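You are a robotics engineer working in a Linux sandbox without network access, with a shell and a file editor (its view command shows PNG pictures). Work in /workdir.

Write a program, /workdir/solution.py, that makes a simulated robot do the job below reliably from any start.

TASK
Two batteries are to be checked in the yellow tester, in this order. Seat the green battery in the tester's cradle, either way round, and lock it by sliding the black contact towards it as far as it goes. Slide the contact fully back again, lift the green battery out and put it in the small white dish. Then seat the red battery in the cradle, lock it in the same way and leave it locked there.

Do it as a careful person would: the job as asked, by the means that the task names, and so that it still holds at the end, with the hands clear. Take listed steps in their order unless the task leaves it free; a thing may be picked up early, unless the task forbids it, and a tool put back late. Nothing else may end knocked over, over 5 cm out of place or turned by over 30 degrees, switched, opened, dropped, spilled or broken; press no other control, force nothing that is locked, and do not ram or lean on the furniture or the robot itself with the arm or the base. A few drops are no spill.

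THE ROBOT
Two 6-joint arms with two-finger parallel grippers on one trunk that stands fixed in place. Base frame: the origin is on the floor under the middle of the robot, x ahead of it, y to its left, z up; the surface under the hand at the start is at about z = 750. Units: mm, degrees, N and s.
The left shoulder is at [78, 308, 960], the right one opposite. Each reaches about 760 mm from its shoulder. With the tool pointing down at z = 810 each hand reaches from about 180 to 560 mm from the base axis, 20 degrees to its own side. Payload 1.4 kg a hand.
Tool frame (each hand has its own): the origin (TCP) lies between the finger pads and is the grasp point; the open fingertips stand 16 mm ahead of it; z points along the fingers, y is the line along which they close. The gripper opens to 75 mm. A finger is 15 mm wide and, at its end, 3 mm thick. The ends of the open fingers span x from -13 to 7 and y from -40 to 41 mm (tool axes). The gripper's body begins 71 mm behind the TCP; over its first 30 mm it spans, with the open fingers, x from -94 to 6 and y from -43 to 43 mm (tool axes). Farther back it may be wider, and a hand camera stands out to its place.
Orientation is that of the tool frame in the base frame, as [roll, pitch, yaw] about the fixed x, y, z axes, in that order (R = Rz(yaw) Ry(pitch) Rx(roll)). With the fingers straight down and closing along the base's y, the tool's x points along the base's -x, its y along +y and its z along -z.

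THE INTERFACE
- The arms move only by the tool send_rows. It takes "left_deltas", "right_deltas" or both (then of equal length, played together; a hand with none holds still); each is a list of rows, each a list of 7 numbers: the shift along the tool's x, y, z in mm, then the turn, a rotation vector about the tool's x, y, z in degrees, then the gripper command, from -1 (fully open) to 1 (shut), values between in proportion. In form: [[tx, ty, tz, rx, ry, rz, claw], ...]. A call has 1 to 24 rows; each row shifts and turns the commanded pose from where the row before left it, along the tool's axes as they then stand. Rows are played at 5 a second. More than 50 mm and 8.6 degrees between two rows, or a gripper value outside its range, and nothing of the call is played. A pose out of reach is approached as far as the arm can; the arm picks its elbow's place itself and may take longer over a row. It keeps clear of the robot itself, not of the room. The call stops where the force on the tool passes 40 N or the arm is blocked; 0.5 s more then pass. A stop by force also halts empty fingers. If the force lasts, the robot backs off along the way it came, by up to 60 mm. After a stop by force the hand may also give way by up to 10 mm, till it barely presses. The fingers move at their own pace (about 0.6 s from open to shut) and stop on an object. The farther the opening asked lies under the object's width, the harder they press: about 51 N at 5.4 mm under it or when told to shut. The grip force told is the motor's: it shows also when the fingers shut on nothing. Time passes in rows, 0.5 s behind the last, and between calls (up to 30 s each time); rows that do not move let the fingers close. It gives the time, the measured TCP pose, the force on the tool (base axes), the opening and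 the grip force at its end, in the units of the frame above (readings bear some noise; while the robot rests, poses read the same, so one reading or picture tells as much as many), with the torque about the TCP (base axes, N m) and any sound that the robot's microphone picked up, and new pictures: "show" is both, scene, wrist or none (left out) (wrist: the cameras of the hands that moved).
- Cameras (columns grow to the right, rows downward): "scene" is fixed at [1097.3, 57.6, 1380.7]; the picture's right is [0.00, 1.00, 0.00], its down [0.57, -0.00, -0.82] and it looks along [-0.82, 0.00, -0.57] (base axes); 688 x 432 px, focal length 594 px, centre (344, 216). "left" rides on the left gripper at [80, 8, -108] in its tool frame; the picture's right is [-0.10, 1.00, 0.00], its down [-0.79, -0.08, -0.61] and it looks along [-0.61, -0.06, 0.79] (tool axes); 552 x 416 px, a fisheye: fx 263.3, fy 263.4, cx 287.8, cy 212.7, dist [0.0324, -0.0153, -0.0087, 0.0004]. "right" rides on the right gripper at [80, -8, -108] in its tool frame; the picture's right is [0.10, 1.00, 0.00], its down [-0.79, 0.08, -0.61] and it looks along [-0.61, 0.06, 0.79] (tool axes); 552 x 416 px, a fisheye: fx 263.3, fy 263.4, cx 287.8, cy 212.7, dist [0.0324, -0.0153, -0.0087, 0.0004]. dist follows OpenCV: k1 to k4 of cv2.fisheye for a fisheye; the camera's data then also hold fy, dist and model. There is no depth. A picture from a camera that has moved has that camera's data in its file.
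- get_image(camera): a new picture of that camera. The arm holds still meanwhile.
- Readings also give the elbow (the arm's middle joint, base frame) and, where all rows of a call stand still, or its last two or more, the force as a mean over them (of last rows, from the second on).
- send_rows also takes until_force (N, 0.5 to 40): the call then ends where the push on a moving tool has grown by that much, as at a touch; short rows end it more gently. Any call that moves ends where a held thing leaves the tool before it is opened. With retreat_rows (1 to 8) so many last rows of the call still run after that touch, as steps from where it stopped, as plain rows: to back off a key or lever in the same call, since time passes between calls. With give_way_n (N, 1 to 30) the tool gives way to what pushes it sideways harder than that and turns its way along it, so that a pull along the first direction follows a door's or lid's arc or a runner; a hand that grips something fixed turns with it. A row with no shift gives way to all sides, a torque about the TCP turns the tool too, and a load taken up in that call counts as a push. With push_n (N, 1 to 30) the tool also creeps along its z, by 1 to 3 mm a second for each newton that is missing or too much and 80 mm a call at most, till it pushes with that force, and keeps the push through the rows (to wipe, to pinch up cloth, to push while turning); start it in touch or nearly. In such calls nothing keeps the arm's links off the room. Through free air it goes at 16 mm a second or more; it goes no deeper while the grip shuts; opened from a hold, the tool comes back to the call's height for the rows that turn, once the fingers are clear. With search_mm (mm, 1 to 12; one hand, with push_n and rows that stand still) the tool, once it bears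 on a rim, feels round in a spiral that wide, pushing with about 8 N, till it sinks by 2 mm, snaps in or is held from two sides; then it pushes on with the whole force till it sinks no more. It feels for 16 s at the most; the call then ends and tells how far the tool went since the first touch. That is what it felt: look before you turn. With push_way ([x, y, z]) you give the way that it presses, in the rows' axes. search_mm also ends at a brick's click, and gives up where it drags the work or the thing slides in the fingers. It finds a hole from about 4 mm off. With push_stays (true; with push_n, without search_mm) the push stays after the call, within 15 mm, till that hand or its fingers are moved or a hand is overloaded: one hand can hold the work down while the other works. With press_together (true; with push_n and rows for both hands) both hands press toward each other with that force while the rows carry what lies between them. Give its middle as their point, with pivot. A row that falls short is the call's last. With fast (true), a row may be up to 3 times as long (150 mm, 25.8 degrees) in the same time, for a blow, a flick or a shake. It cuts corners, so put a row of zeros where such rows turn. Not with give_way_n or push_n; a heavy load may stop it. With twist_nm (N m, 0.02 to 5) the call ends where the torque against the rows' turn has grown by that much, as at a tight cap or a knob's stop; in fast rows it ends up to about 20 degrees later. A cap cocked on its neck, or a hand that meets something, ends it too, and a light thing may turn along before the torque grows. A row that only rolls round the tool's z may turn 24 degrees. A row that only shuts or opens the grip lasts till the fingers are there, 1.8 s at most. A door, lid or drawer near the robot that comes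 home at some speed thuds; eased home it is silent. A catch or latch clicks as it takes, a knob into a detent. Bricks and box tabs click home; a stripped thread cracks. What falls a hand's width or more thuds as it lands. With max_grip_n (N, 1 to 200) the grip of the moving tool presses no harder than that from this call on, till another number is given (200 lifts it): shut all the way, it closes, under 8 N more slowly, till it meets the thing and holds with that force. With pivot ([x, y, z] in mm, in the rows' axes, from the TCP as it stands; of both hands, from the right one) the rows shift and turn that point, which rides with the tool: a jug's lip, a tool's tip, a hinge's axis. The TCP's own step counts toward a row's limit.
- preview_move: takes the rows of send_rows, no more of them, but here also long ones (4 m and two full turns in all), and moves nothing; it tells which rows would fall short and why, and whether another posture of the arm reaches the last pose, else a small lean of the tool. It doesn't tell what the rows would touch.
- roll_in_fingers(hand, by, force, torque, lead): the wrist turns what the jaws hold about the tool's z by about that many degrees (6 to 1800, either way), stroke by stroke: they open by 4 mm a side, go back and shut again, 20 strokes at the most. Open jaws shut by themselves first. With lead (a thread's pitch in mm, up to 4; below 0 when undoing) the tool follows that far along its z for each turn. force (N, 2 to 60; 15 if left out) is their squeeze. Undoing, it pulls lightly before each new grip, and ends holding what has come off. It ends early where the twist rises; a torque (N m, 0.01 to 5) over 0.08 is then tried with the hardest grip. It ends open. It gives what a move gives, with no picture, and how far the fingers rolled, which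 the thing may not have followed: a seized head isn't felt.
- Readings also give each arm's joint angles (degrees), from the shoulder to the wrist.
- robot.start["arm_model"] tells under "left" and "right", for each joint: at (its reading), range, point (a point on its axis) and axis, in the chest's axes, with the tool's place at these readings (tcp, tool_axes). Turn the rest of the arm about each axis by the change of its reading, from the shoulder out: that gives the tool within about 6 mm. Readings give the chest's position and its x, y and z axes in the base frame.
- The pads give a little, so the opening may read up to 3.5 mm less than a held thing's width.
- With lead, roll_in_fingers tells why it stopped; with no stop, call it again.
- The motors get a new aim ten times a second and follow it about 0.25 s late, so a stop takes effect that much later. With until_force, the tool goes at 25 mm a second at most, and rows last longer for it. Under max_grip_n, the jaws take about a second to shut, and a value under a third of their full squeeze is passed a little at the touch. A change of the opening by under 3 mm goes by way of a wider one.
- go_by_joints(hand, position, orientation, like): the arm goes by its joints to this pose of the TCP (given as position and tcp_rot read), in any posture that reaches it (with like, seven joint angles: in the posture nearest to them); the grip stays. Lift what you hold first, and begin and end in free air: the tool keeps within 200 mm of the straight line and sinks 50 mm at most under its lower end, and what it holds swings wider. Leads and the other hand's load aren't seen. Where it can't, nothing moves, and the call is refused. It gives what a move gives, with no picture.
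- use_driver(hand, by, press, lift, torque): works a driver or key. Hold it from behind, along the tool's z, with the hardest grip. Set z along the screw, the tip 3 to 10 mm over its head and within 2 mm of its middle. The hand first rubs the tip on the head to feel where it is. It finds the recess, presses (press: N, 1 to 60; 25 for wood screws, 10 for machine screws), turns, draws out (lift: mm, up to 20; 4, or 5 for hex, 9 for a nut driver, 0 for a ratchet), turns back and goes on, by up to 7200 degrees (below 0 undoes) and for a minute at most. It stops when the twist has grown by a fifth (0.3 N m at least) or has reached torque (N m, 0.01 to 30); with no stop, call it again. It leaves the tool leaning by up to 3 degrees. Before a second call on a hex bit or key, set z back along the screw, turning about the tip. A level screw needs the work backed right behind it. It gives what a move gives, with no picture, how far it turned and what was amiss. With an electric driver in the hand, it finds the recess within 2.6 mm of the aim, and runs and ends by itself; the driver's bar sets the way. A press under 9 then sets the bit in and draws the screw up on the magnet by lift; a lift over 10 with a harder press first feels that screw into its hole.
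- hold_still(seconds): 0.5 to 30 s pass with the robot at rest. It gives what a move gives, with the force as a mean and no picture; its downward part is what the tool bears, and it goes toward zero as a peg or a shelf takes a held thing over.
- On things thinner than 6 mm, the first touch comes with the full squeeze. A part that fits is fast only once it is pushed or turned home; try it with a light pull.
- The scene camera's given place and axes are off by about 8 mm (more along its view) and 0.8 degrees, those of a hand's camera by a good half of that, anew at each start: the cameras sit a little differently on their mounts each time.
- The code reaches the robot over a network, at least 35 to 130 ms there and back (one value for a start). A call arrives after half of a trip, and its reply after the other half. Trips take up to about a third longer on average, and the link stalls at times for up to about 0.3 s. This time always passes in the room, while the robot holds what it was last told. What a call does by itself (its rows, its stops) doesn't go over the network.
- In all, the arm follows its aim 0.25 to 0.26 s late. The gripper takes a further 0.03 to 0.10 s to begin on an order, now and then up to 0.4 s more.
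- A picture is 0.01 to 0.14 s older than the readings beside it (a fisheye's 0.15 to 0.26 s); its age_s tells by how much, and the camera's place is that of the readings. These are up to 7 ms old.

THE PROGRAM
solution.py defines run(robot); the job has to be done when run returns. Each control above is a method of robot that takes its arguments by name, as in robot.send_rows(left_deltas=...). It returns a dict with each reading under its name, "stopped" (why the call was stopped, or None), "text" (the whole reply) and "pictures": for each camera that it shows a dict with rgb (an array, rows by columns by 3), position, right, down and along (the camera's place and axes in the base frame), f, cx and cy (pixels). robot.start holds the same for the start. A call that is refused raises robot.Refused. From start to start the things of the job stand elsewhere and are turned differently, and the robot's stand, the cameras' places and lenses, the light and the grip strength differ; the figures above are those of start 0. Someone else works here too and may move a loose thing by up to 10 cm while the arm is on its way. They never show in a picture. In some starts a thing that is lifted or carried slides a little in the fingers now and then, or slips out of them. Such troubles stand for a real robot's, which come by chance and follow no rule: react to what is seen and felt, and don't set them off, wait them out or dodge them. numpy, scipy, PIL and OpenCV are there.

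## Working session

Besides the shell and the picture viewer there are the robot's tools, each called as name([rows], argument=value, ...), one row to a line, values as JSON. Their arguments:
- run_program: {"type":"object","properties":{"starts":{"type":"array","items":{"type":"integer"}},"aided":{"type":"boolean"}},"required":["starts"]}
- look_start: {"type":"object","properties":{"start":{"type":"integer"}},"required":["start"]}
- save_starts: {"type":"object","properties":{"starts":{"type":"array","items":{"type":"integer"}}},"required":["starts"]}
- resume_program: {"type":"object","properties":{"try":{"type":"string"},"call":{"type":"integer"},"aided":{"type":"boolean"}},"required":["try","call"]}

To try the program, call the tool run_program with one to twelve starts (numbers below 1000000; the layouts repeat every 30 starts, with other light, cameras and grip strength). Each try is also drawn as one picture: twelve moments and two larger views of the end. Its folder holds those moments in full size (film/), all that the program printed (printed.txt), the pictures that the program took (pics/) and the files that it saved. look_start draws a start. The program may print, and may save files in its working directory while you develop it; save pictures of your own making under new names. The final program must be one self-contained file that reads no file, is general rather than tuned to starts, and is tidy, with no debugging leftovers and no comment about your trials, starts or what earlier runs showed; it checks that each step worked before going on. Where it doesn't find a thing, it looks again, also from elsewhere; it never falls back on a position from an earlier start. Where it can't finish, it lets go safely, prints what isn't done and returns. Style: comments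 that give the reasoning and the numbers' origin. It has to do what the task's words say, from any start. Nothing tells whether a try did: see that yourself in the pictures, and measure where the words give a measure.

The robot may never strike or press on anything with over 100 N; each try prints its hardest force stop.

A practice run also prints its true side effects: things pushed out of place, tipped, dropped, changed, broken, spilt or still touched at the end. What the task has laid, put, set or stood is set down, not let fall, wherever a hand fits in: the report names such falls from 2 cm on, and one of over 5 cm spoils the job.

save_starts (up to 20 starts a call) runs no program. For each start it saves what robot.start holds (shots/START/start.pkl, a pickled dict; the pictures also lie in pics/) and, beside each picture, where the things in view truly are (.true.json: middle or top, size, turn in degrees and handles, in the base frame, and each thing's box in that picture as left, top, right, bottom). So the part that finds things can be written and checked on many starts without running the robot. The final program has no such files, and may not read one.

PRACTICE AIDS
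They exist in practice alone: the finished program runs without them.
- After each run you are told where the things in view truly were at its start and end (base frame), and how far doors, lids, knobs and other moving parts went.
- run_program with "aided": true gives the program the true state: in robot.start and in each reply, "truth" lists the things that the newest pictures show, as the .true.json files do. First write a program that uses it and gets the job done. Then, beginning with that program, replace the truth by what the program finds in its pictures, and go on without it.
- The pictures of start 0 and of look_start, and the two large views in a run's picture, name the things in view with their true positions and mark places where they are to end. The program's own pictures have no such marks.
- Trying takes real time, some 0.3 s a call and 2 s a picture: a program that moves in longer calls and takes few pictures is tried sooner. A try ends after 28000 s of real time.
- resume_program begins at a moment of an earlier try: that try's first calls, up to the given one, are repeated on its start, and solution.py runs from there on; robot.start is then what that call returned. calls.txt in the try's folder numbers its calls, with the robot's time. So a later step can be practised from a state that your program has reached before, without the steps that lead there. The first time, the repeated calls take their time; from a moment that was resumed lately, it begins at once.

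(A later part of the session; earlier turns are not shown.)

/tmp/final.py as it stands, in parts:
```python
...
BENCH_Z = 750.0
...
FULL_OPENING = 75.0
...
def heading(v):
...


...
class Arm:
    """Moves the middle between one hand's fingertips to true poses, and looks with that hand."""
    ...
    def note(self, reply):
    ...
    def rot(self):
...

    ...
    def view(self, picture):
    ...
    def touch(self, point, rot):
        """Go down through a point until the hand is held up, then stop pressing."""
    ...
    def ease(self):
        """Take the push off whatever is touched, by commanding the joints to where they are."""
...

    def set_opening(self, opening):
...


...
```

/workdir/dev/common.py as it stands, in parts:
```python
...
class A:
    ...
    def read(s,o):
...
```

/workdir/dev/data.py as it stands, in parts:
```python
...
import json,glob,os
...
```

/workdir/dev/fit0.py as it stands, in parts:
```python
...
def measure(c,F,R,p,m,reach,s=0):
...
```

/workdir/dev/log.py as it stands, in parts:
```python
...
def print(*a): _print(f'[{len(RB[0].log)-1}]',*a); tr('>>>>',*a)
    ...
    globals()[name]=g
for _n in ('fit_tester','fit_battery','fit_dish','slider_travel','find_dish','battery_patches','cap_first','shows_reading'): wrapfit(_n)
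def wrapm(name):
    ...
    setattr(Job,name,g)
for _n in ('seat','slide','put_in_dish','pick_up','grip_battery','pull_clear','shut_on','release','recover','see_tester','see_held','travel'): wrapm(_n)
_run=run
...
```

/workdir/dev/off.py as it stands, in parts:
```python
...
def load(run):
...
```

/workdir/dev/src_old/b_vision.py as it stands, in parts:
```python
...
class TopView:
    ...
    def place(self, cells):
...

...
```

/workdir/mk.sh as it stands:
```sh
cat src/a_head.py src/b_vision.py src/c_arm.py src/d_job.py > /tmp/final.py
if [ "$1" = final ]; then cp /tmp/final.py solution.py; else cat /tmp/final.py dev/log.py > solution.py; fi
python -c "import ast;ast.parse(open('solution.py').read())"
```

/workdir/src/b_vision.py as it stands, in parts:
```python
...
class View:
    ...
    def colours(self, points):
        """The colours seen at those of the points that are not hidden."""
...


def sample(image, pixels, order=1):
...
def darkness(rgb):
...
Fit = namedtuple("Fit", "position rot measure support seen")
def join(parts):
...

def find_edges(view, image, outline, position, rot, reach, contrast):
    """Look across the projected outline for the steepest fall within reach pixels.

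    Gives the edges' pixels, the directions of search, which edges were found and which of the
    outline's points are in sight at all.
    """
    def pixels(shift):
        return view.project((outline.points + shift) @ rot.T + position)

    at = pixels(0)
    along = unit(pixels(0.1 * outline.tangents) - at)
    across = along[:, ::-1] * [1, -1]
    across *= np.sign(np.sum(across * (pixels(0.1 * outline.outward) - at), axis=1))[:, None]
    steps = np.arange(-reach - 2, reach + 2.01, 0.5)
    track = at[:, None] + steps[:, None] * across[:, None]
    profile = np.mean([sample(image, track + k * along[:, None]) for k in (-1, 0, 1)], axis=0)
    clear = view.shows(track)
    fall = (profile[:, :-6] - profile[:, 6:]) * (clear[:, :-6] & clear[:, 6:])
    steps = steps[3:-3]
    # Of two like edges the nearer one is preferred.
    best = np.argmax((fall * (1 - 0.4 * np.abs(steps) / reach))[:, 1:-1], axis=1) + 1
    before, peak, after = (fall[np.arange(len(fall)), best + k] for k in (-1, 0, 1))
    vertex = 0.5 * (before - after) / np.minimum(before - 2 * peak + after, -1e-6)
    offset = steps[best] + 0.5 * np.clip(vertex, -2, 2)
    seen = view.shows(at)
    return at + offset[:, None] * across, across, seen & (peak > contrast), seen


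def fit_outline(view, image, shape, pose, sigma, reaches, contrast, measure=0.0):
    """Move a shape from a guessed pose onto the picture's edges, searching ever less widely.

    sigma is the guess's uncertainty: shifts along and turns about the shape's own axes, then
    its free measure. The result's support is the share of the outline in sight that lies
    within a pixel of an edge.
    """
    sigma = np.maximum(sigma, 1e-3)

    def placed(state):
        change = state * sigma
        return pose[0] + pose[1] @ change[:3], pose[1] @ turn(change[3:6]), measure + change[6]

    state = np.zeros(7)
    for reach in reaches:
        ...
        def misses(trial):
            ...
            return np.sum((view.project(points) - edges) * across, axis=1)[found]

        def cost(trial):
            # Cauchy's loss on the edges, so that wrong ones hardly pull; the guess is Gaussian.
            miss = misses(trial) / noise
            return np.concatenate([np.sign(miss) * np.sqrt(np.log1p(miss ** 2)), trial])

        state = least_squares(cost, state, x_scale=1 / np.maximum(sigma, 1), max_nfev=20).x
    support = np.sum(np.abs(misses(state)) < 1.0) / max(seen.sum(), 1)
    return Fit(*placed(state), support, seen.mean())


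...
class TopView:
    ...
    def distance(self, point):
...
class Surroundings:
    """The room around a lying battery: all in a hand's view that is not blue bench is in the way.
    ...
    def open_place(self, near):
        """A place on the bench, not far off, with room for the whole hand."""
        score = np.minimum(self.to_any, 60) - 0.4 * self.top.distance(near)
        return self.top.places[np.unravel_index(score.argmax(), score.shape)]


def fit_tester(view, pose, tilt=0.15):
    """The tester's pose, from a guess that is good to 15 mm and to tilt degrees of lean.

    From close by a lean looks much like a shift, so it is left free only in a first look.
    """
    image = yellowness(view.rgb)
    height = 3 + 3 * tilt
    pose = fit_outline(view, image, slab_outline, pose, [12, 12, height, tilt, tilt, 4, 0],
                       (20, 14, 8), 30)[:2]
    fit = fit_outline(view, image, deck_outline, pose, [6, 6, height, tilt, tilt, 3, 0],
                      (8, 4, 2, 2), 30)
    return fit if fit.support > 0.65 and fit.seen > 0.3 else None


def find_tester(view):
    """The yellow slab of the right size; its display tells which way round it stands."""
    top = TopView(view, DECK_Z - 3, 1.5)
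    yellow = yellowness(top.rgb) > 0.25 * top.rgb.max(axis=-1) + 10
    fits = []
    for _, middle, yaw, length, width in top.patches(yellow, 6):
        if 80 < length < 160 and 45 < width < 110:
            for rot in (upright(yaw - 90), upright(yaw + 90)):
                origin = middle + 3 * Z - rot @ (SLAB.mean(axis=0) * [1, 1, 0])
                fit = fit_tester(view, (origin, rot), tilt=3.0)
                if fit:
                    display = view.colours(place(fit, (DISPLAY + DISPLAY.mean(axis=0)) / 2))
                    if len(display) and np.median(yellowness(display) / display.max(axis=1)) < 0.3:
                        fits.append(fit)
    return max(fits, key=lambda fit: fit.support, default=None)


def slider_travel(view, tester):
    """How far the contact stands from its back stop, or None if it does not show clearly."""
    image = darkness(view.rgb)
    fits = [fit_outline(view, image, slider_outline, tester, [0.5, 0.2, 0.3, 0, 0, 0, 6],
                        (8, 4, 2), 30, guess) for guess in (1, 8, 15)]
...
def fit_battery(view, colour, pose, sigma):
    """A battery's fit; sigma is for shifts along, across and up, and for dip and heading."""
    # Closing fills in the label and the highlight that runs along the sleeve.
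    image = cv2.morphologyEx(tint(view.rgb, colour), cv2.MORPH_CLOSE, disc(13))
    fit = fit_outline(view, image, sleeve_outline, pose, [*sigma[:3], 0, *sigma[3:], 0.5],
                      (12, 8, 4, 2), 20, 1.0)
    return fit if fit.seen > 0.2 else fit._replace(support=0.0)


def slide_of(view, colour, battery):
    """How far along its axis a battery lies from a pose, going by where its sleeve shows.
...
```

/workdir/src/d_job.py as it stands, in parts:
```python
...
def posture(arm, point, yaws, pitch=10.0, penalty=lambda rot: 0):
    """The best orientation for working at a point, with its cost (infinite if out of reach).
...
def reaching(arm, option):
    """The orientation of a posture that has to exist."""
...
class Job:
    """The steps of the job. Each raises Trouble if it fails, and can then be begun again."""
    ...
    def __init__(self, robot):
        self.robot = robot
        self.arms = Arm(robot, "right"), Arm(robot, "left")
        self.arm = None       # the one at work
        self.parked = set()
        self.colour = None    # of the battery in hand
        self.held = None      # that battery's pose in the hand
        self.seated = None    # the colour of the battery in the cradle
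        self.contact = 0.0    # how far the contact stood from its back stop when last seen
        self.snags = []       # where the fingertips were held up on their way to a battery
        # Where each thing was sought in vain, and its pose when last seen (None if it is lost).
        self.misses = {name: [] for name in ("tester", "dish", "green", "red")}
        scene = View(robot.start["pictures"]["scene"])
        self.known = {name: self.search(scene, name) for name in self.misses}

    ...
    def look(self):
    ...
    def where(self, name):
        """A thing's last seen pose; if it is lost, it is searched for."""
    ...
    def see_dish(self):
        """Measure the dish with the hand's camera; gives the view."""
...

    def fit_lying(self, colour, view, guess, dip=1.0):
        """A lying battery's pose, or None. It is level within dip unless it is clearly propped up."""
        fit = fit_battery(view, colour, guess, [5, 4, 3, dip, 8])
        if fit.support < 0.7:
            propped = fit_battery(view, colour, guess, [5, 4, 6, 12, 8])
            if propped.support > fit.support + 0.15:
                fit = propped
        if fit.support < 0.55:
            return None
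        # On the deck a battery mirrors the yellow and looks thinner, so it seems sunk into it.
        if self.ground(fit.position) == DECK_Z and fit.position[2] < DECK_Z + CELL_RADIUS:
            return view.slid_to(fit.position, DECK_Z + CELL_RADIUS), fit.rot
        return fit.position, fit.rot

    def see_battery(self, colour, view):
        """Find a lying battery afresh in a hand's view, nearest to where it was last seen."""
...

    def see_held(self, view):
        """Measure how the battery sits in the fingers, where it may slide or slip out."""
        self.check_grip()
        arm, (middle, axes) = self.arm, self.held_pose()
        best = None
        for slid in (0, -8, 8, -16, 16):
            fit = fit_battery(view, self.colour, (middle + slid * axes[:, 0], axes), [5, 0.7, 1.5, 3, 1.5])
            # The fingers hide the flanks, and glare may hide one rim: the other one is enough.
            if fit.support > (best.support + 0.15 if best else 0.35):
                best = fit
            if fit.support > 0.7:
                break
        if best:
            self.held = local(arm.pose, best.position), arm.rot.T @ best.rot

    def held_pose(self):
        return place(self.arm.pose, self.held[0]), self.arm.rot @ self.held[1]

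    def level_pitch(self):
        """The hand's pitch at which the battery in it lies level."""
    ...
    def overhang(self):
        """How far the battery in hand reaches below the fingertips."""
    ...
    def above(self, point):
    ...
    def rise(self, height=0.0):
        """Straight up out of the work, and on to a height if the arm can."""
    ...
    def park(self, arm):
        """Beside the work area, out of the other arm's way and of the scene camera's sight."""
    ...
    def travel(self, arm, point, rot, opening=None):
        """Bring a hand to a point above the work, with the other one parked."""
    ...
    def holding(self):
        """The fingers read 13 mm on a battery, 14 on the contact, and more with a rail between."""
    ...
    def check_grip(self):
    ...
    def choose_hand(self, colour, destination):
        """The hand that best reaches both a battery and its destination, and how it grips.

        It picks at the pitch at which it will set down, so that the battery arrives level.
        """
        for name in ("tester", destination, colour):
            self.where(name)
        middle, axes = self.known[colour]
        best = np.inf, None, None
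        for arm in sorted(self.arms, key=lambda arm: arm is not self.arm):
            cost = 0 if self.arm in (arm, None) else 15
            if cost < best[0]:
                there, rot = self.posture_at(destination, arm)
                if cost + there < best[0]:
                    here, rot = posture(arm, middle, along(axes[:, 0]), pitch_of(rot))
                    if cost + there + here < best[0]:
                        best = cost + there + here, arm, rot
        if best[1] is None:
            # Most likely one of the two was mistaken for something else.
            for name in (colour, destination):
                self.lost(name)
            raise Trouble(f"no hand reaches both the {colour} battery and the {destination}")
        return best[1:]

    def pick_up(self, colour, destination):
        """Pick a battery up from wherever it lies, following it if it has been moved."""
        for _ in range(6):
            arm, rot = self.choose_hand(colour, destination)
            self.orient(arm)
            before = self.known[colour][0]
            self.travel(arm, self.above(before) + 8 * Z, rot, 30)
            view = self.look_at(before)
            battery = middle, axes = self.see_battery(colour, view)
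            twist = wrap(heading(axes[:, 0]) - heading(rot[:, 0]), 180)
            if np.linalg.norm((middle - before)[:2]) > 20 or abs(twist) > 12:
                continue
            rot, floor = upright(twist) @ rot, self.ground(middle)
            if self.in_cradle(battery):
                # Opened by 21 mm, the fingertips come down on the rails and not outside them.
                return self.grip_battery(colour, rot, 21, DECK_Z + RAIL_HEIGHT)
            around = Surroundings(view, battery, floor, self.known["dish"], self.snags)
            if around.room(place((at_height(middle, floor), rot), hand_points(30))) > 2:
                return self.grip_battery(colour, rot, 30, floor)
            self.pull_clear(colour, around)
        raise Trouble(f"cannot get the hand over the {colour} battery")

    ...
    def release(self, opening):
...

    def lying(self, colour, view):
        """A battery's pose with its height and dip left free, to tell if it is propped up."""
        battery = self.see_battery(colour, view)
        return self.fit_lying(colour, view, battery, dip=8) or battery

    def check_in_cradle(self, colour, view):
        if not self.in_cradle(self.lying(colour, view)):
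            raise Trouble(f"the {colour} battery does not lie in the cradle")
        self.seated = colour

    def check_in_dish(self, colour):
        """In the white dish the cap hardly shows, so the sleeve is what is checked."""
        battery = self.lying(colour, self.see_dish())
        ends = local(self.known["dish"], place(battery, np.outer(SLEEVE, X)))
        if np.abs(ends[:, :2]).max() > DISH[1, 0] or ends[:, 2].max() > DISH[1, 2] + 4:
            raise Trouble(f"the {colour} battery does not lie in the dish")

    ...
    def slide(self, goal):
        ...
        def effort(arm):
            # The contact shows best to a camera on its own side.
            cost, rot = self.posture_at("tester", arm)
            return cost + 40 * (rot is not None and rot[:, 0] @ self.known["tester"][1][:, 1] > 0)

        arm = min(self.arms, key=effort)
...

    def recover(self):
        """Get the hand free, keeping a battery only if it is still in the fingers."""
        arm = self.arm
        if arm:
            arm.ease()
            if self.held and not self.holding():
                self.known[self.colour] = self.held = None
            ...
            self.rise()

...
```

View /tmp/m.png

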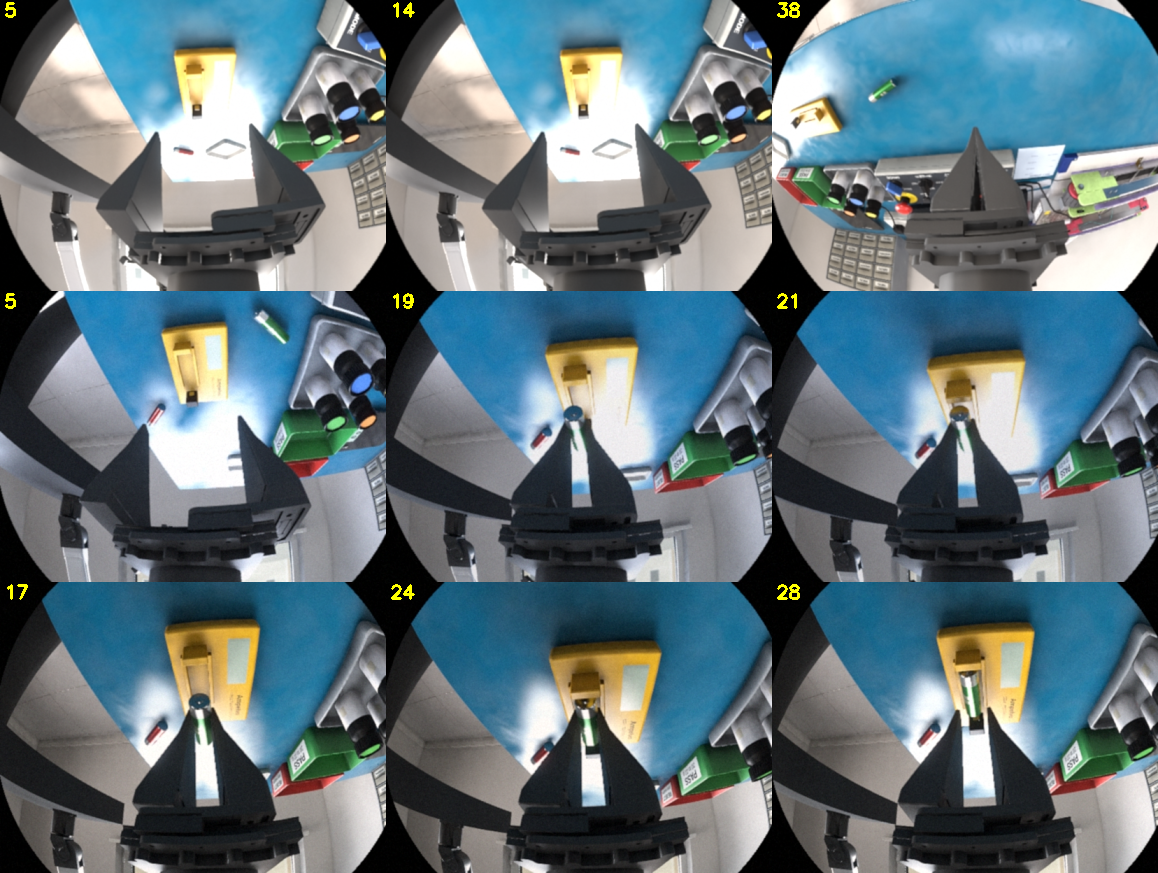

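```bash
cd /workdir; cat dev/t_b2.py; echo ------; cat dev/t_d3.py; echo ------; cat dev/t_all.py; echo -----; cat dev/t_b6.py; echo ----; cat dev/inject.py
```

```text
__name__='x';exec(open('dev/t_d3.py').read());__name__='__main__'
from multiprocessing import Pool
def bviews(run):
    log=pickle.load(open(f'runs/{run}/log.pkl','rb'));S=pickle.load(open(f'runs/{run}/state.pkl','rb'))
    rb=types.SimpleNamespace(start=log[0][2]);arms={};col=None;L=open(f'runs/{run}/trace.txt').read().split('\n')
    for i,l in enumerate(L):
        m=re.search(r"== (?:pick_up|seat|put_in_dish) \['(\w+)'",l)
        if m: col=m[1]
        m=re.match(r' *(\d+) fit_battery (?:\[(.*?)\] yaw (\S+) dip (\S+)|None)',l)
        if not m: continue
        k=int(m[1]);(side,pic),=log[k][2]['pictures'].items()
        if side not in arms:
            _c=Arm.calibrate;Arm.calibrate=lambda *a:None;arms[side]=Arm(rb,side);Arm.calibrate=_c
        a=arms[side];j=k
        while side+'_position' not in log[j][2]: j-=1
        a.note(log[j][2]);a.error_shift,a.error_rot,a.mount=S[k]['arms'][side]
        held=' held ' in L[i+1]
        # the state is from before the tester levelled the arm in this view: level again
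        for l2 in L[max(0,i-4):i]:
            m2=re.match(r' *(\d+) +tip in T .* err (\S+) \[(.*)\]',l2)
            if m2 and int(m2[1])==k: a.error_shift=float(m2[2])*Z;a.error_rot=turn(np.array(m2[3].split(),float))
        if m[2]: pose=np.array(m[2].split(),float),upright(float(m[3]))@turn(float(m[4])*Y)
        elif held: h=S[k]['held'];pose=place(a.pose,h[0]),a.rot@h[1]
        elif S[k]['known'][col]: pose=S[k]['known'][col]
        else: continue
        yield k,a.view(pic),col,pose,held,bool(m[2]),pic
def fitv(v,col,pose,sig,size):
    im=tint(v.rgb,col)
    if size: im=cv2.morphologyEx(im.astype(np.float32),cv2.MORPH_CLOSE,cv2.getStructuringElement(cv2.MORPH_ELLIPSE,(size,size)))
    return fit_outline(v,im,sleeve_outline,pose,[*sig[:3],0,*sig[3:],0.5],(12,8,4,2),20,1.0)
def one(run):
    o=[]
    for k,v,col,pose,held,ok,_ in bviews(run):
        sig=[5,.7,1.5,3,1.5] if held else [5,4,3,1,5]
        F=[fitv(v,col,pose,sig,s) for s in (0,13,21)]
        o.append((run,k,held,ok,[f.support for f in F],[local(F[0],f.position) for f in F[1:]]))
    return o
if sys.argv[1:]==['go']:
    runs=[r for r in sorted(os.listdir('runs')) if r>='011' and os.path.exists(f'runs/{r}/state.pkl')]
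    with Pool(2) as P: R=sum(P.map(one,runs),[])
    np.set_printoptions(precision=2)
    for held in (False,True):
        S=np.array([r[4] for r in R if r[2]==held]);D=np.array([r[5] for r in R if r[2]==held and r[4][0]>.7])
        print('held',held,len(S),'fail',(S<=.55).sum(0),'\n',np.percentile(S,[3,10,50],axis=0),'\n shift mean',D.mean(0).ravel(),'p97',np.percentile(abs(D),97,axis=0).ravel())
    for r in R:
        if min(r[4])<=.55: print(r[0],r[1],r[2],np.array(r[4]))
------
exec(open('dev/off.py').read())
import glob,re,os
def views(run,pat):
    log=pickle.load(open(f'runs/{run}/log.pkl','rb'));S=pickle.load(open(f'runs/{run}/state.pkl','rb'))
    rb=types.SimpleNamespace(start=log[0][2]);arms={}
    for l in open(f'runs/{run}/trace.txt'):
        m=re.match(r' *(\d+) '+pat+r' \[(.*?)\] yaw (\S+)',l)
        if not m: continue
        k=int(m[1]);pose=np.array(m[2].split(),float),upright(float(m[3]))
        if k not in S: continue
        (side,pic),=log[k][2]['pictures'].items()
        if side=='scene': yield k,View(pic),pose,l;continue
        if side not in arms:
            _c=Arm.calibrate;Arm.calibrate=lambda *a:None;arms[side]=Arm(rb,side);Arm.calibrate=_c
        a=arms[side];j=k
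        while side+'_position' not in log[j][2]: j-=1
        a.note(log[j][2]);a.error_shift,a.error_rot,a.mount=S[k]['arms'][side]
        yield k,a.view(pic),pose,l
if __name__=='__main__':
  for run in sorted(os.listdir('runs')):
    if run<'010' or not os.path.exists(f'runs/{run}/state.pkl'): continue
    o=[]
    for k,v,p,l in views(run,'fit_dish'):
        g=np.arange(-28,29,4.);rgb=v.colours(place(p,[[x,y,4] for x in g for y in g]))
        o.append(f'{np.median(whiteness(rgb)):.0f}/{np.percentile(whiteness(rgb),75):.0f}')
    print(run,*o)
------
exec(open('dev/data.py').read())
from multiprocessing import Pool
cams=sys.argv[1].split(',');names=sys.argv[2:]
def one(n):
    st=start(n);T=truth(n);o={}
    for cam in cams:
        if cam=='scene': v=View(st['pictures']['scene'])
        else:
            a=Arm(types.SimpleNamespace(start=st),cam);v=a.view(st['pictures'][cam])
        for k in names:
            p=find_tester(v) if k=='tester' else find_dish(v) if k=='dish' else next(iter(battery_patches(v,k)),None)
            if k=='tester' and p: p=(v.slid_to(p.position,DECK_Z),)
            o[cam,k]=None if p is None else (np.linalg.norm((p[0]-T[k])[:2]),p[0])
    return o
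with Pool(2) as P: R=P.map(one,SHOTS)
for k in R[0]:
    e=[(n,r[k]) for n,r in zip(SHOTS,R)]
    good=[x[0] for n,x in e if x and x[0]<70] or [0]
    print(k,'ok',len(good),'of',len(e),'median',np.median(good).round(1),'max',np.max(good).round(1))
    no=[n for n,x in e if x is None]
    print('   none',len(no),no[:20]);print('   wrong',[(n,x[1][:2].round().tolist(),truth(n)[k[1]][:2].tolist()) for n,x in e if x and x[0]>=70])
for k in names: print(k,'in no view',[n for n,r in zip(SHOTS,R) if all(r[c,k] is None for c in cams)])
-----
import sys;sys.argv=sys.argv[:1]
exec(open('dev/t_b2.py').read())
def hviews(run):
    log=pickle.load(open(f'runs/{run}/log.pkl','rb'));S=pickle.load(open(f'runs/{run}/state.pkl','rb'))
    rb=types.SimpleNamespace(start=log[0][2]);arms={};h=None
    for l in open(f'runs/{run}/trace.txt'):
        if '== grip_battery' in l: h=None
        m=re.match(r' *(\d+) +held ',l)
        if not m: continue
        k=int(m[1]);(side,pic),=log[k][2]['pictures'].items()
        if side not in arms:
            _c=Arm.calibrate;Arm.calibrate=lambda *a:None;arms[side]=Arm(rb,side);Arm.calibrate=_c
        a=arms[side];j=k
        while side+'_position' not in log[j][2]: j-=1
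        a.note(log[j][2]);a.error_shift,a.error_rot,a.mount=S[k]['arms'][side]
        first=h is None
        if first: h=S[k]['held']
        yield k,a.view(pic),S[k]['colour'],(place(a.pose,h[0]),a.rot@h[1]),first
def one(run):
    o=[]
    for k,v,col,p,first in hviews(run):
        o.append((run,k,first,[slide_of(v,col,(p[0]+d*p[1][:,0],p[1]))+d for d in (0,-12,-5,5,12)]))
    return o
runs=[r for r in sorted(os.listdir('runs')) if r>='010' and os.path.exists(f'runs/{r}/state.pkl')]
with Pool(2) as P: R=sum(P.map(one,runs),[])
A=np.array([r[3] for r in R]);print(len(A));print(np.percentile(A,[0,2,10,50,90,98,100],axis=0))
for r in R:
    if abs(r[3][0])>2.5 or max(map(abs,r[3]))>6: print(r[0],r[1],r[2],np.array(r[3]))
----

# practice only: let the battery go in mid-air once per carry, to exercise the recovery
import zlib
INJ=dict(rng=None,done=set())
_travel=Job.travel
def travel(s,arm,point,rot,opening=None):
    if INJ['rng'] is None: INJ['rng']=np.random.default_rng(zlib.crc32(s.robot.start['pictures']['scene']['rgb'].tobytes()))
    key=(s.colour,INJ.get('dest'))
    if s.held and key not in INJ['done']:
        INJ['done'].add(key);g=INJ['rng'];s.rise()
        d=np.linalg.norm((point-arm.tip)[:2]);left=g.choice([0,d,g.uniform(0,d),g.uniform(0,d),g.uniform(0,d)])
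        f=max(0,1-left/max(d,1));mid=arm.tip+f*(point-arm.tip)+g.normal(0,3,3)*[1,1,0]
        r=arm.rot@turn(f*rotvec_of(arm.rot.T@rot))
        if arm.solve(mid,r) is None: r=rot
        arm.move(mid,r);arm.set_opening(24);arm.set_opening(24);arm.set_opening(0)
        print('INJECTED DROP',key,'at',arm.tip,'left',round(left))
        raise Trouble('slipped')
    return _travel(s,arm,point,rot,opening)
Job.travel=travel
_pick=Job.pick_up
def pick_up(s,colour,dest): INJ['dest']=dest;return _pick(s,colour,dest)
Job.pick_up=pick_up
```

```bash
cd /workdir; cp -r src /tmp/src_bak2; python - <<'E'
import re
p='src/b_vision.py';s=open(p).read()
s=s.replace('''def find_edges(view, image, outline, position, rot, reach, contrast):
    """Look across the projected outline for the steepest fall within reach pixels.

    Gives the edges' pixels, the directions of search, which edges were found and which of the
    outline's points are in sight at all.
    """''','''def find_edges(view, image, outline, position, rot, reach, contrast):
    """Look across the projected outline for the steepest fall within reach pixels.

    Gives the edges' pixels, the directions of search, which edges were found and which of the
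    outline's points are in sight at all.
    """''')
s=s.replace('''def fit_outline(view, image, shape, pose, sigma, reaches, contrast, measure=0.0):
    """Move a shape from a guessed pose onto the picture's edges, searching ever less widely.

    sigma is the guess's uncertainty: shifts along and turns about the shape's own axes, then
    its free measure. The result's support is the share of the outline in sight that lies
    within a pixel of an edge.
    """''','''def fit_outline(view, image, shape, pose, sigma, reaches, contrast, measure=0.0, coloured=False):
    """Move a shape from a guessed pose onto the picture's edges, searching ever less widely.

    sigma is the guess's uncertainty: shifts along and turns about the shape's own axes, then
    its free measure. The result's support is the share of the outline in sight that lies
    within a pixel of an edge. A coloured thing is out of sight where glare turns it white.
    """''')
s=s.replace('''    support = np.sum(np.abs(misses(state)) < 1.0) / max(seen.sum(), 1)
    return Fit(*placed(state), support, seen.mean())
''','''    near = found.copy()
    near[found] = np.abs(misses(state)) < 1.0
    if coloured:
        seen &= near | (sample(view.rgb.min(axis=-1), edges - 4 * across) < 170)
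    return Fit(*placed(state), near.sum() / max(seen.sum(), 1), seen.mean())
''')
s=s.replace('''                      (8, 4, 2, 2), 30)
    return fit if fit.support > 0.65''','''                      (8, 4, 2, 2), 30, coloured=True)
    return fit if fit.support > 0.65''')
s=s.replace('''                      (12, 8, 4, 2), 20, 1.0)''','''                      (12, 8, 4, 2), 20, 1.0, coloured=True)''')
s=s.replace('''    """The yellow slab of the right size; its display tells which way round it stands."""''','''    """The yellow slab of the right size; display and contact tell which way round it stands."""''')
s=s.replace('''                        fits.append(fit)
    return max(fits, key=lambda fit: fit.support, default=None)
''','''                        fits.append(fit)

    def evidence(fit):
        track = view.colours(place(fit, np.outer(np.arange(-42, -18), Y) + 15 * Z))
        return fit.support * fit.seen + darkness(track).max(initial=0) / 500

    return max(fits, key=evidence, default=None)
''')
open(p,'w').write(s)

p='src/d_job.py';s=open(p).read()
a=s.index('    def see_held(self, view):');b=s.index('    def held_pose(self):')
s=s[:a]+'''    def see_held(self, view):
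        """See that the battery is still in the fingers, and how far it has slid in them."""
        self.check_grip()
        middle, axes = self.held
        self.held = middle + slide_of(view, self.colour, self.held_pose()) * axes[:, 0], axes

'''+s[b:]
a=s.index('    def lying(self, colour, view):');b=s.index('    def check_in_cradle(')
s=s[:a]+s[b:]
s=s.replace('self.lying(colour, view)','self.see_battery(colour, view)').replace('self.lying(colour, self.see_dish())','self.see_battery(colour, self.see_dish())')
s=s.replace('''    def fit_lying(self, colour, view, guess, dip=1.0):
        """A lying battery's pose, or None. It is level within dip unless it is clearly propped up."""
        fit = fit_battery(view, colour, guess, [5, 4, 3, dip, 8])''','''    def fit_lying(self, colour, view, guess):
        """A lying battery's pose, or None. It is taken as level unless it is clearly propped up."""
        fit = fit_battery(view, colour, guess, [5, 4, 3, 1, 8])''')
open(p,'w').write(s)
E
sh mk.sh; cat dev/off.py; cat > dev/t_g1.py <<'E'
import sys;A=sys.argv[1:];sys.argv=sys.argv[:1]
__name__='x';exec(open('dev/t_d3.py').read())
def allviews(run,pat='fit_tester'):
    log=pickle.load(open(f'runs/{run}/log.pkl','rb'));S=pickle.load(open(f'runs/{run}/state.pkl','rb'))
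    rb=types.SimpleNamespace(start=log[0][2]);arms={};done=set()
    for l in open(f'runs/{run}/trace.txt'):
        m=re.match(r' *(\d+) '+pat,l)
        if not m or int(m[1]) not in S or int(m[1]) in done: continue
        k=int(m[1]);done.add(k)
        (side,pic),=log[k][2]['pictures'].items()
        if side=='scene': continue
        if side not in arms:
            _c=Arm.calibrate;Arm.calibrate=lambda *a:None;arms[side]=Arm(rb,side);Arm.calibrate=_c
        a=arms[side];j=k
        while side+'_position' not in log[j][2]: j-=1
        a.note(log[j][2]);a.error_shift,a.error_rot,a.mount=S[k]['arms'][side]
        yield k,a.view(pic),S[k],l
def d(f): return None if f is None else f'{f.position.round(1)} yaw {heading(f.rot[:,0]):.1f} up {np.degrees(f.rot[:2,2]).round(1)} sup {f.support:.2f} seen {f.seen:.2f}'
if A:
  for run in A:
    for k,v,s,l in allviews(run):
        if k>40: break
        K=s['known']['tester']
        f=K and fit_tester(v,K)
        print(run,k,'track',d(f),'| find',d(find_tester(v)),'| slider',f and slider_travel(v,f))
E
python dev/t_g1.py 019_start251 019_start257
```

```text
import sys,pickle,types
exec(open('src/a_head.py').read()+open('src/b_vision.py').read()+open('src/c_arm.py').read())
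np.set_printoptions(precision=1,suppress=True,linewidth=220)
def load(run):
    log=pickle.load(open(f'runs/{run}/log.pkl','rb'));rb=types.SimpleNamespace(start=log[0][2])
    arms={s:Arm(rb,s) for s in ('left','right')}
    def at(k):
        (side,pic),=log[k][2]['pictures'].items();a=arms[side]
        j=k
        while side+'_position' not in log[j][2]: j-=1
        a.note(log[j][2]);return a,pic
    return log,arms,at
def crop(v,pic,centre,r=50,s=4,marks=(),img=None):
    c=v.project(centre);x0,y0=int(c[0]-r),int(c[1]-r)
    src=pic['rgb'][...,::-1] if img is None else np.repeat(np.clip(img,0,255).astype(np.uint8)[...,None],3,2)
    M=np.array([[s,0,-s*x0],[0,s,-s*y0]],float)
    im=cv2.warpAffine(np.ascontiguousarray(src),M,(2*r*s,2*r*s),flags=cv2.INTER_CUBIC)
    for pts,col in marks:
        for p in v.project(pts): cv2.circle(im,tuple(np.round((p-[x0,y0])*s).astype(int)),1,col,-1)
    return im
def sheet(ims,cols,out='/tmp/m.png'):
    ims=list(ims)
    while len(ims)%cols: ims.append(ims[0]*0)
    cv2.imwrite(out,np.vstack([np.hstack(ims[i:i+cols]) for i in range(0,len(ims),cols)]))
019_start251 5 track [470.5 -53.4 769.9] yaw -2.7 up [0.  0.1] sup 0.95 seen 0.59 | find [470.6 -53.7 771.3] yaw -2.3 up [-0.3  3.1] sup 0.95 seen 0.59 | slider -1.3037890955163558
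019_start251 7 track None | find [471.1 -53.6 771.8] yaw -2.2 up [-0.7  3.4] sup 0.94 seen 0.62 | slider None
019_start251 14 track [470.6 -53.5 769.8] yaw -2.6 up [0.  0.1] sup 0.94 seen 0.61 | find [470.7 -53.9 771.3] yaw -2.2 up [-0.3  3.5] sup 0.93 seen 0.63 | slider -0.9356770760997919
019_start251 16 track None | find [471.4 -53.3 771.7] yaw -2.2 up [-0.3  3.4] sup 0.93 seen 0.64 | slider None
019_start251 21 track None | find [476.5 -44.  773.8] yaw -1.7 up [-3.4 -0.7] sup 0.92 seen 0.94 | slider None
019_start251 23 track None | find [479.3 -43.8 768.5] yaw -1.7 up [-2.6 -0.4] sup 1.00 seen 1.00 | slider None
019_start251 26 track None | find [463.7 -58.2 767.6] yaw -1.5 up [-0.9  1. ] sup 0.94 seen 1.00 | slider None
019_start251 28 track None | find [466.5 -51.  767.3] yaw -1.5 up [-1.4  1. ] sup 1.00 seen 1.00 | slider None
019_start251 31 track None | find [478.3 -57.8 766.8] yaw -1.5 up [-2.7  1.1] sup 0.81 seen 1.00 | slider None
019_start251 33 track None | find [482.8 -52.8 760. ] yaw -1.1 up [-2.6  1.1] sup 0.89 seen 1.00 | slider None
019_start251 36 track None | find [457.1 -48.1 771.4] yaw -1.5 up [-0.4  0.7] sup 0.87 seen 0.96 | slider None
019_start251 38 track None | find [463.8 -46.5 769.1] yaw -3.2 up [1.  3.5] sup 0.89 seen 0.73 | slider None
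019_start257 5 track [421.8 -49.3 765.6] yaw 1.1 up [-0.1 -0.3] sup 0.96 seen 0.95 | find [421.8 -49.1 765.7] yaw 1.1 up [-0.6 -0.9] sup 0.94 seen 0.95 | slider 0.6916175413853581
019_start257 17 track [420.2 -51.6 764.1] yaw 1.4 up [-0.1  0.2] sup 0.94 seen 0.75 | find None | slider None
019_start257 19 track [422.1 -49.1 763.8] yaw 1.8 up [-0.1  0.1] sup 0.94 seen 0.67 | find None | slider None
019_start257 21 track [421.5 -48.9 763.1] yaw 1.7 up [0.  0.2] sup 0.99 seen 0.55 | find None | slider None
019_start257 25 track None | find [421.3 -48.9 765.6] yaw 1.5 up [ 0.1 -0.7] sup 0.95 seen 0.99 | slider None
019_start257 27 track [419.8 -51.  763.4] yaw 1.4 up [-0.   0.1] sup 0.92 seen 0.74 | find None | slider None
019_start257 30 track [422.1 -48.9 764.7] yaw 1.7 up [-0.   0.1] sup 0.92 seen 0.66 | find None | slider None
019_start257 32 track [421.6 -48.8 763.1] yaw 1.6 up [0.  0.1] sup 0.97 seen 0.55 | find None | slider None
019_start257 36 track None | find [421.6 -48.4 764.9] yaw 1.6 up [ 0.4 -0.8] sup 0.95 seen 0.98 | slider None
019_start257 39 track None | find [418.1 -52.  766.3] yaw 2.0 up [-0.8  0.9] sup 0.99 seen 1.00 | slider None
```

```bash
cd /workdir; python - <<'E'
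p='src/b_vision.py';s=open(p).read()
s=s.replace('''        """A place on the bench, not far off, with room for the whole hand."""
        score = np.minimum(self.to_any, 60) - 0.4 * self.top.distance(near)
''','''        """A place in sight on the bench, not far off, with room for the whole hand."""
        score = np.where(self.top.clear, np.minimum(self.to_any, 60) - 0.4 * self.top.distance(near), -np.inf)
''')
open(p,'w').write(s)
p='src/d_job.py';s=open(p).read()
s=s.replace('''        self.snags = []       # where the fingertips were held up on their way to a battery
''','''        self.snags = []       # where the fingertips were held up on their way to a battery
        self.failed = []      # the arm that was at work at each failure of the present step
''')
s=s.replace('''            cost = 0 if self.arm in (arm, None) else 15
''','''            cost = self.distrust(arm) + (0 if self.arm in (arm, None) else 15)
''')
s=s.replace('''            return cost + 40 * (rot is not None and rot[:, 0] @ self.known["tester"][1][:, 1] > 0)
''','''            far_side = rot is not None and rot[:, 0] @ self.known["tester"][1][:, 1] > 0
            return cost + 40 * far_side + self.distrust(arm)
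''')
a=s.index('    def recover(self):')
s=s[:a]+'''    def distrust(self, arm):
        """A cost on a hand that keeps failing: the other one sees the work in another light."""
        return 20 * max(0, self.failed.count(arm) - 1)

    def set_aside(self):
        """Lay the battery in hand on a free part of the bench."""
        arm = self.arm
        self.rise(self.LOOK_Z - 30)
        around = Surroundings(self.look(), self.held_pose(), BENCH_Z, self.known["dish"], [])
        spot = around.open_place(arm.tip)
        rot = reaching(arm, posture(arm, spot, heading(arm.rot[:, 0]) + np.arange(0, 360, 30), self.level_pitch()))
        self.travel(arm, self.above(spot), rot)
        arm.touch(spot + self.overhang() * Z, rot)
        self.release(24)

    def recover(self, let_go):
        """Get the hand free. A battery that is still in the fingers is kept, or set aside."""
        arm = self.arm
        if arm:
            arm.ease()
            if self.held and not self.holding():
                self.known[self.colour] = self.held = None
            elif not self.held and arm.opening_asked == 0:
                arm.set_opening(min(arm.opening + 9, FULL_OPENING))
            self.rise()
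            if self.held and let_go:
                self.set_aside()

    def clear_hands(self):
        self.recover(let_go=True)
        if self.arm:
            self.park(self.arm)

    def attempt(self, name, step, *arguments):
        """Do a step, beginning it again after a failure; gives whether it was done."""
        self.failed = []
        for failures in range(9):
            try:
                if failures:
                    # Three failures in a row may be due to the way the battery is held.
                    self.recover(let_go=failures % 3 == 0)
                step(*arguments)
                return True
            # A ValueError comes from a fit that has nothing to go on.
            except (Trouble, ValueError, self.robot.Refused) as trouble:
                print(f"{name}: {trouble}")
                self.failed.append(self.arm)
        return False


def run(robot):
    job = Job(robot)
    steps = [("seat and lock the green battery", job.seat_and_lock, "green"),
             ("slide the contact back", job.slide, 0),
             ("put the green battery in the dish", job.put_in_dish, "green"),
             ("seat and lock the red battery", job.seat_and_lock, "red")]
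    while steps and job.attempt(*steps[0]):
        del steps[0]
    undone = [step[0] for step in steps]
    if not job.attempt("take the hands away", job.clear_hands):
        undone.append("take the hands away")
    print("Not done: " + "; ".join(undone) if undone else "Done.")
'''
open(p,'w').write(s)
p='dev/log.py';s=open(p).read()
s=s.replace("'recover',","'recover','set_aside',").replace("'fit_dish','slider_travel'","'fit_dish','slide_of','slider_travel'")
open(p,'w').write(s)
E
sh mk.sh; (python dev/t_all.py scene tester green red > /tmp/tall.txt 2>&1 &)
```

```text
(no output)
```

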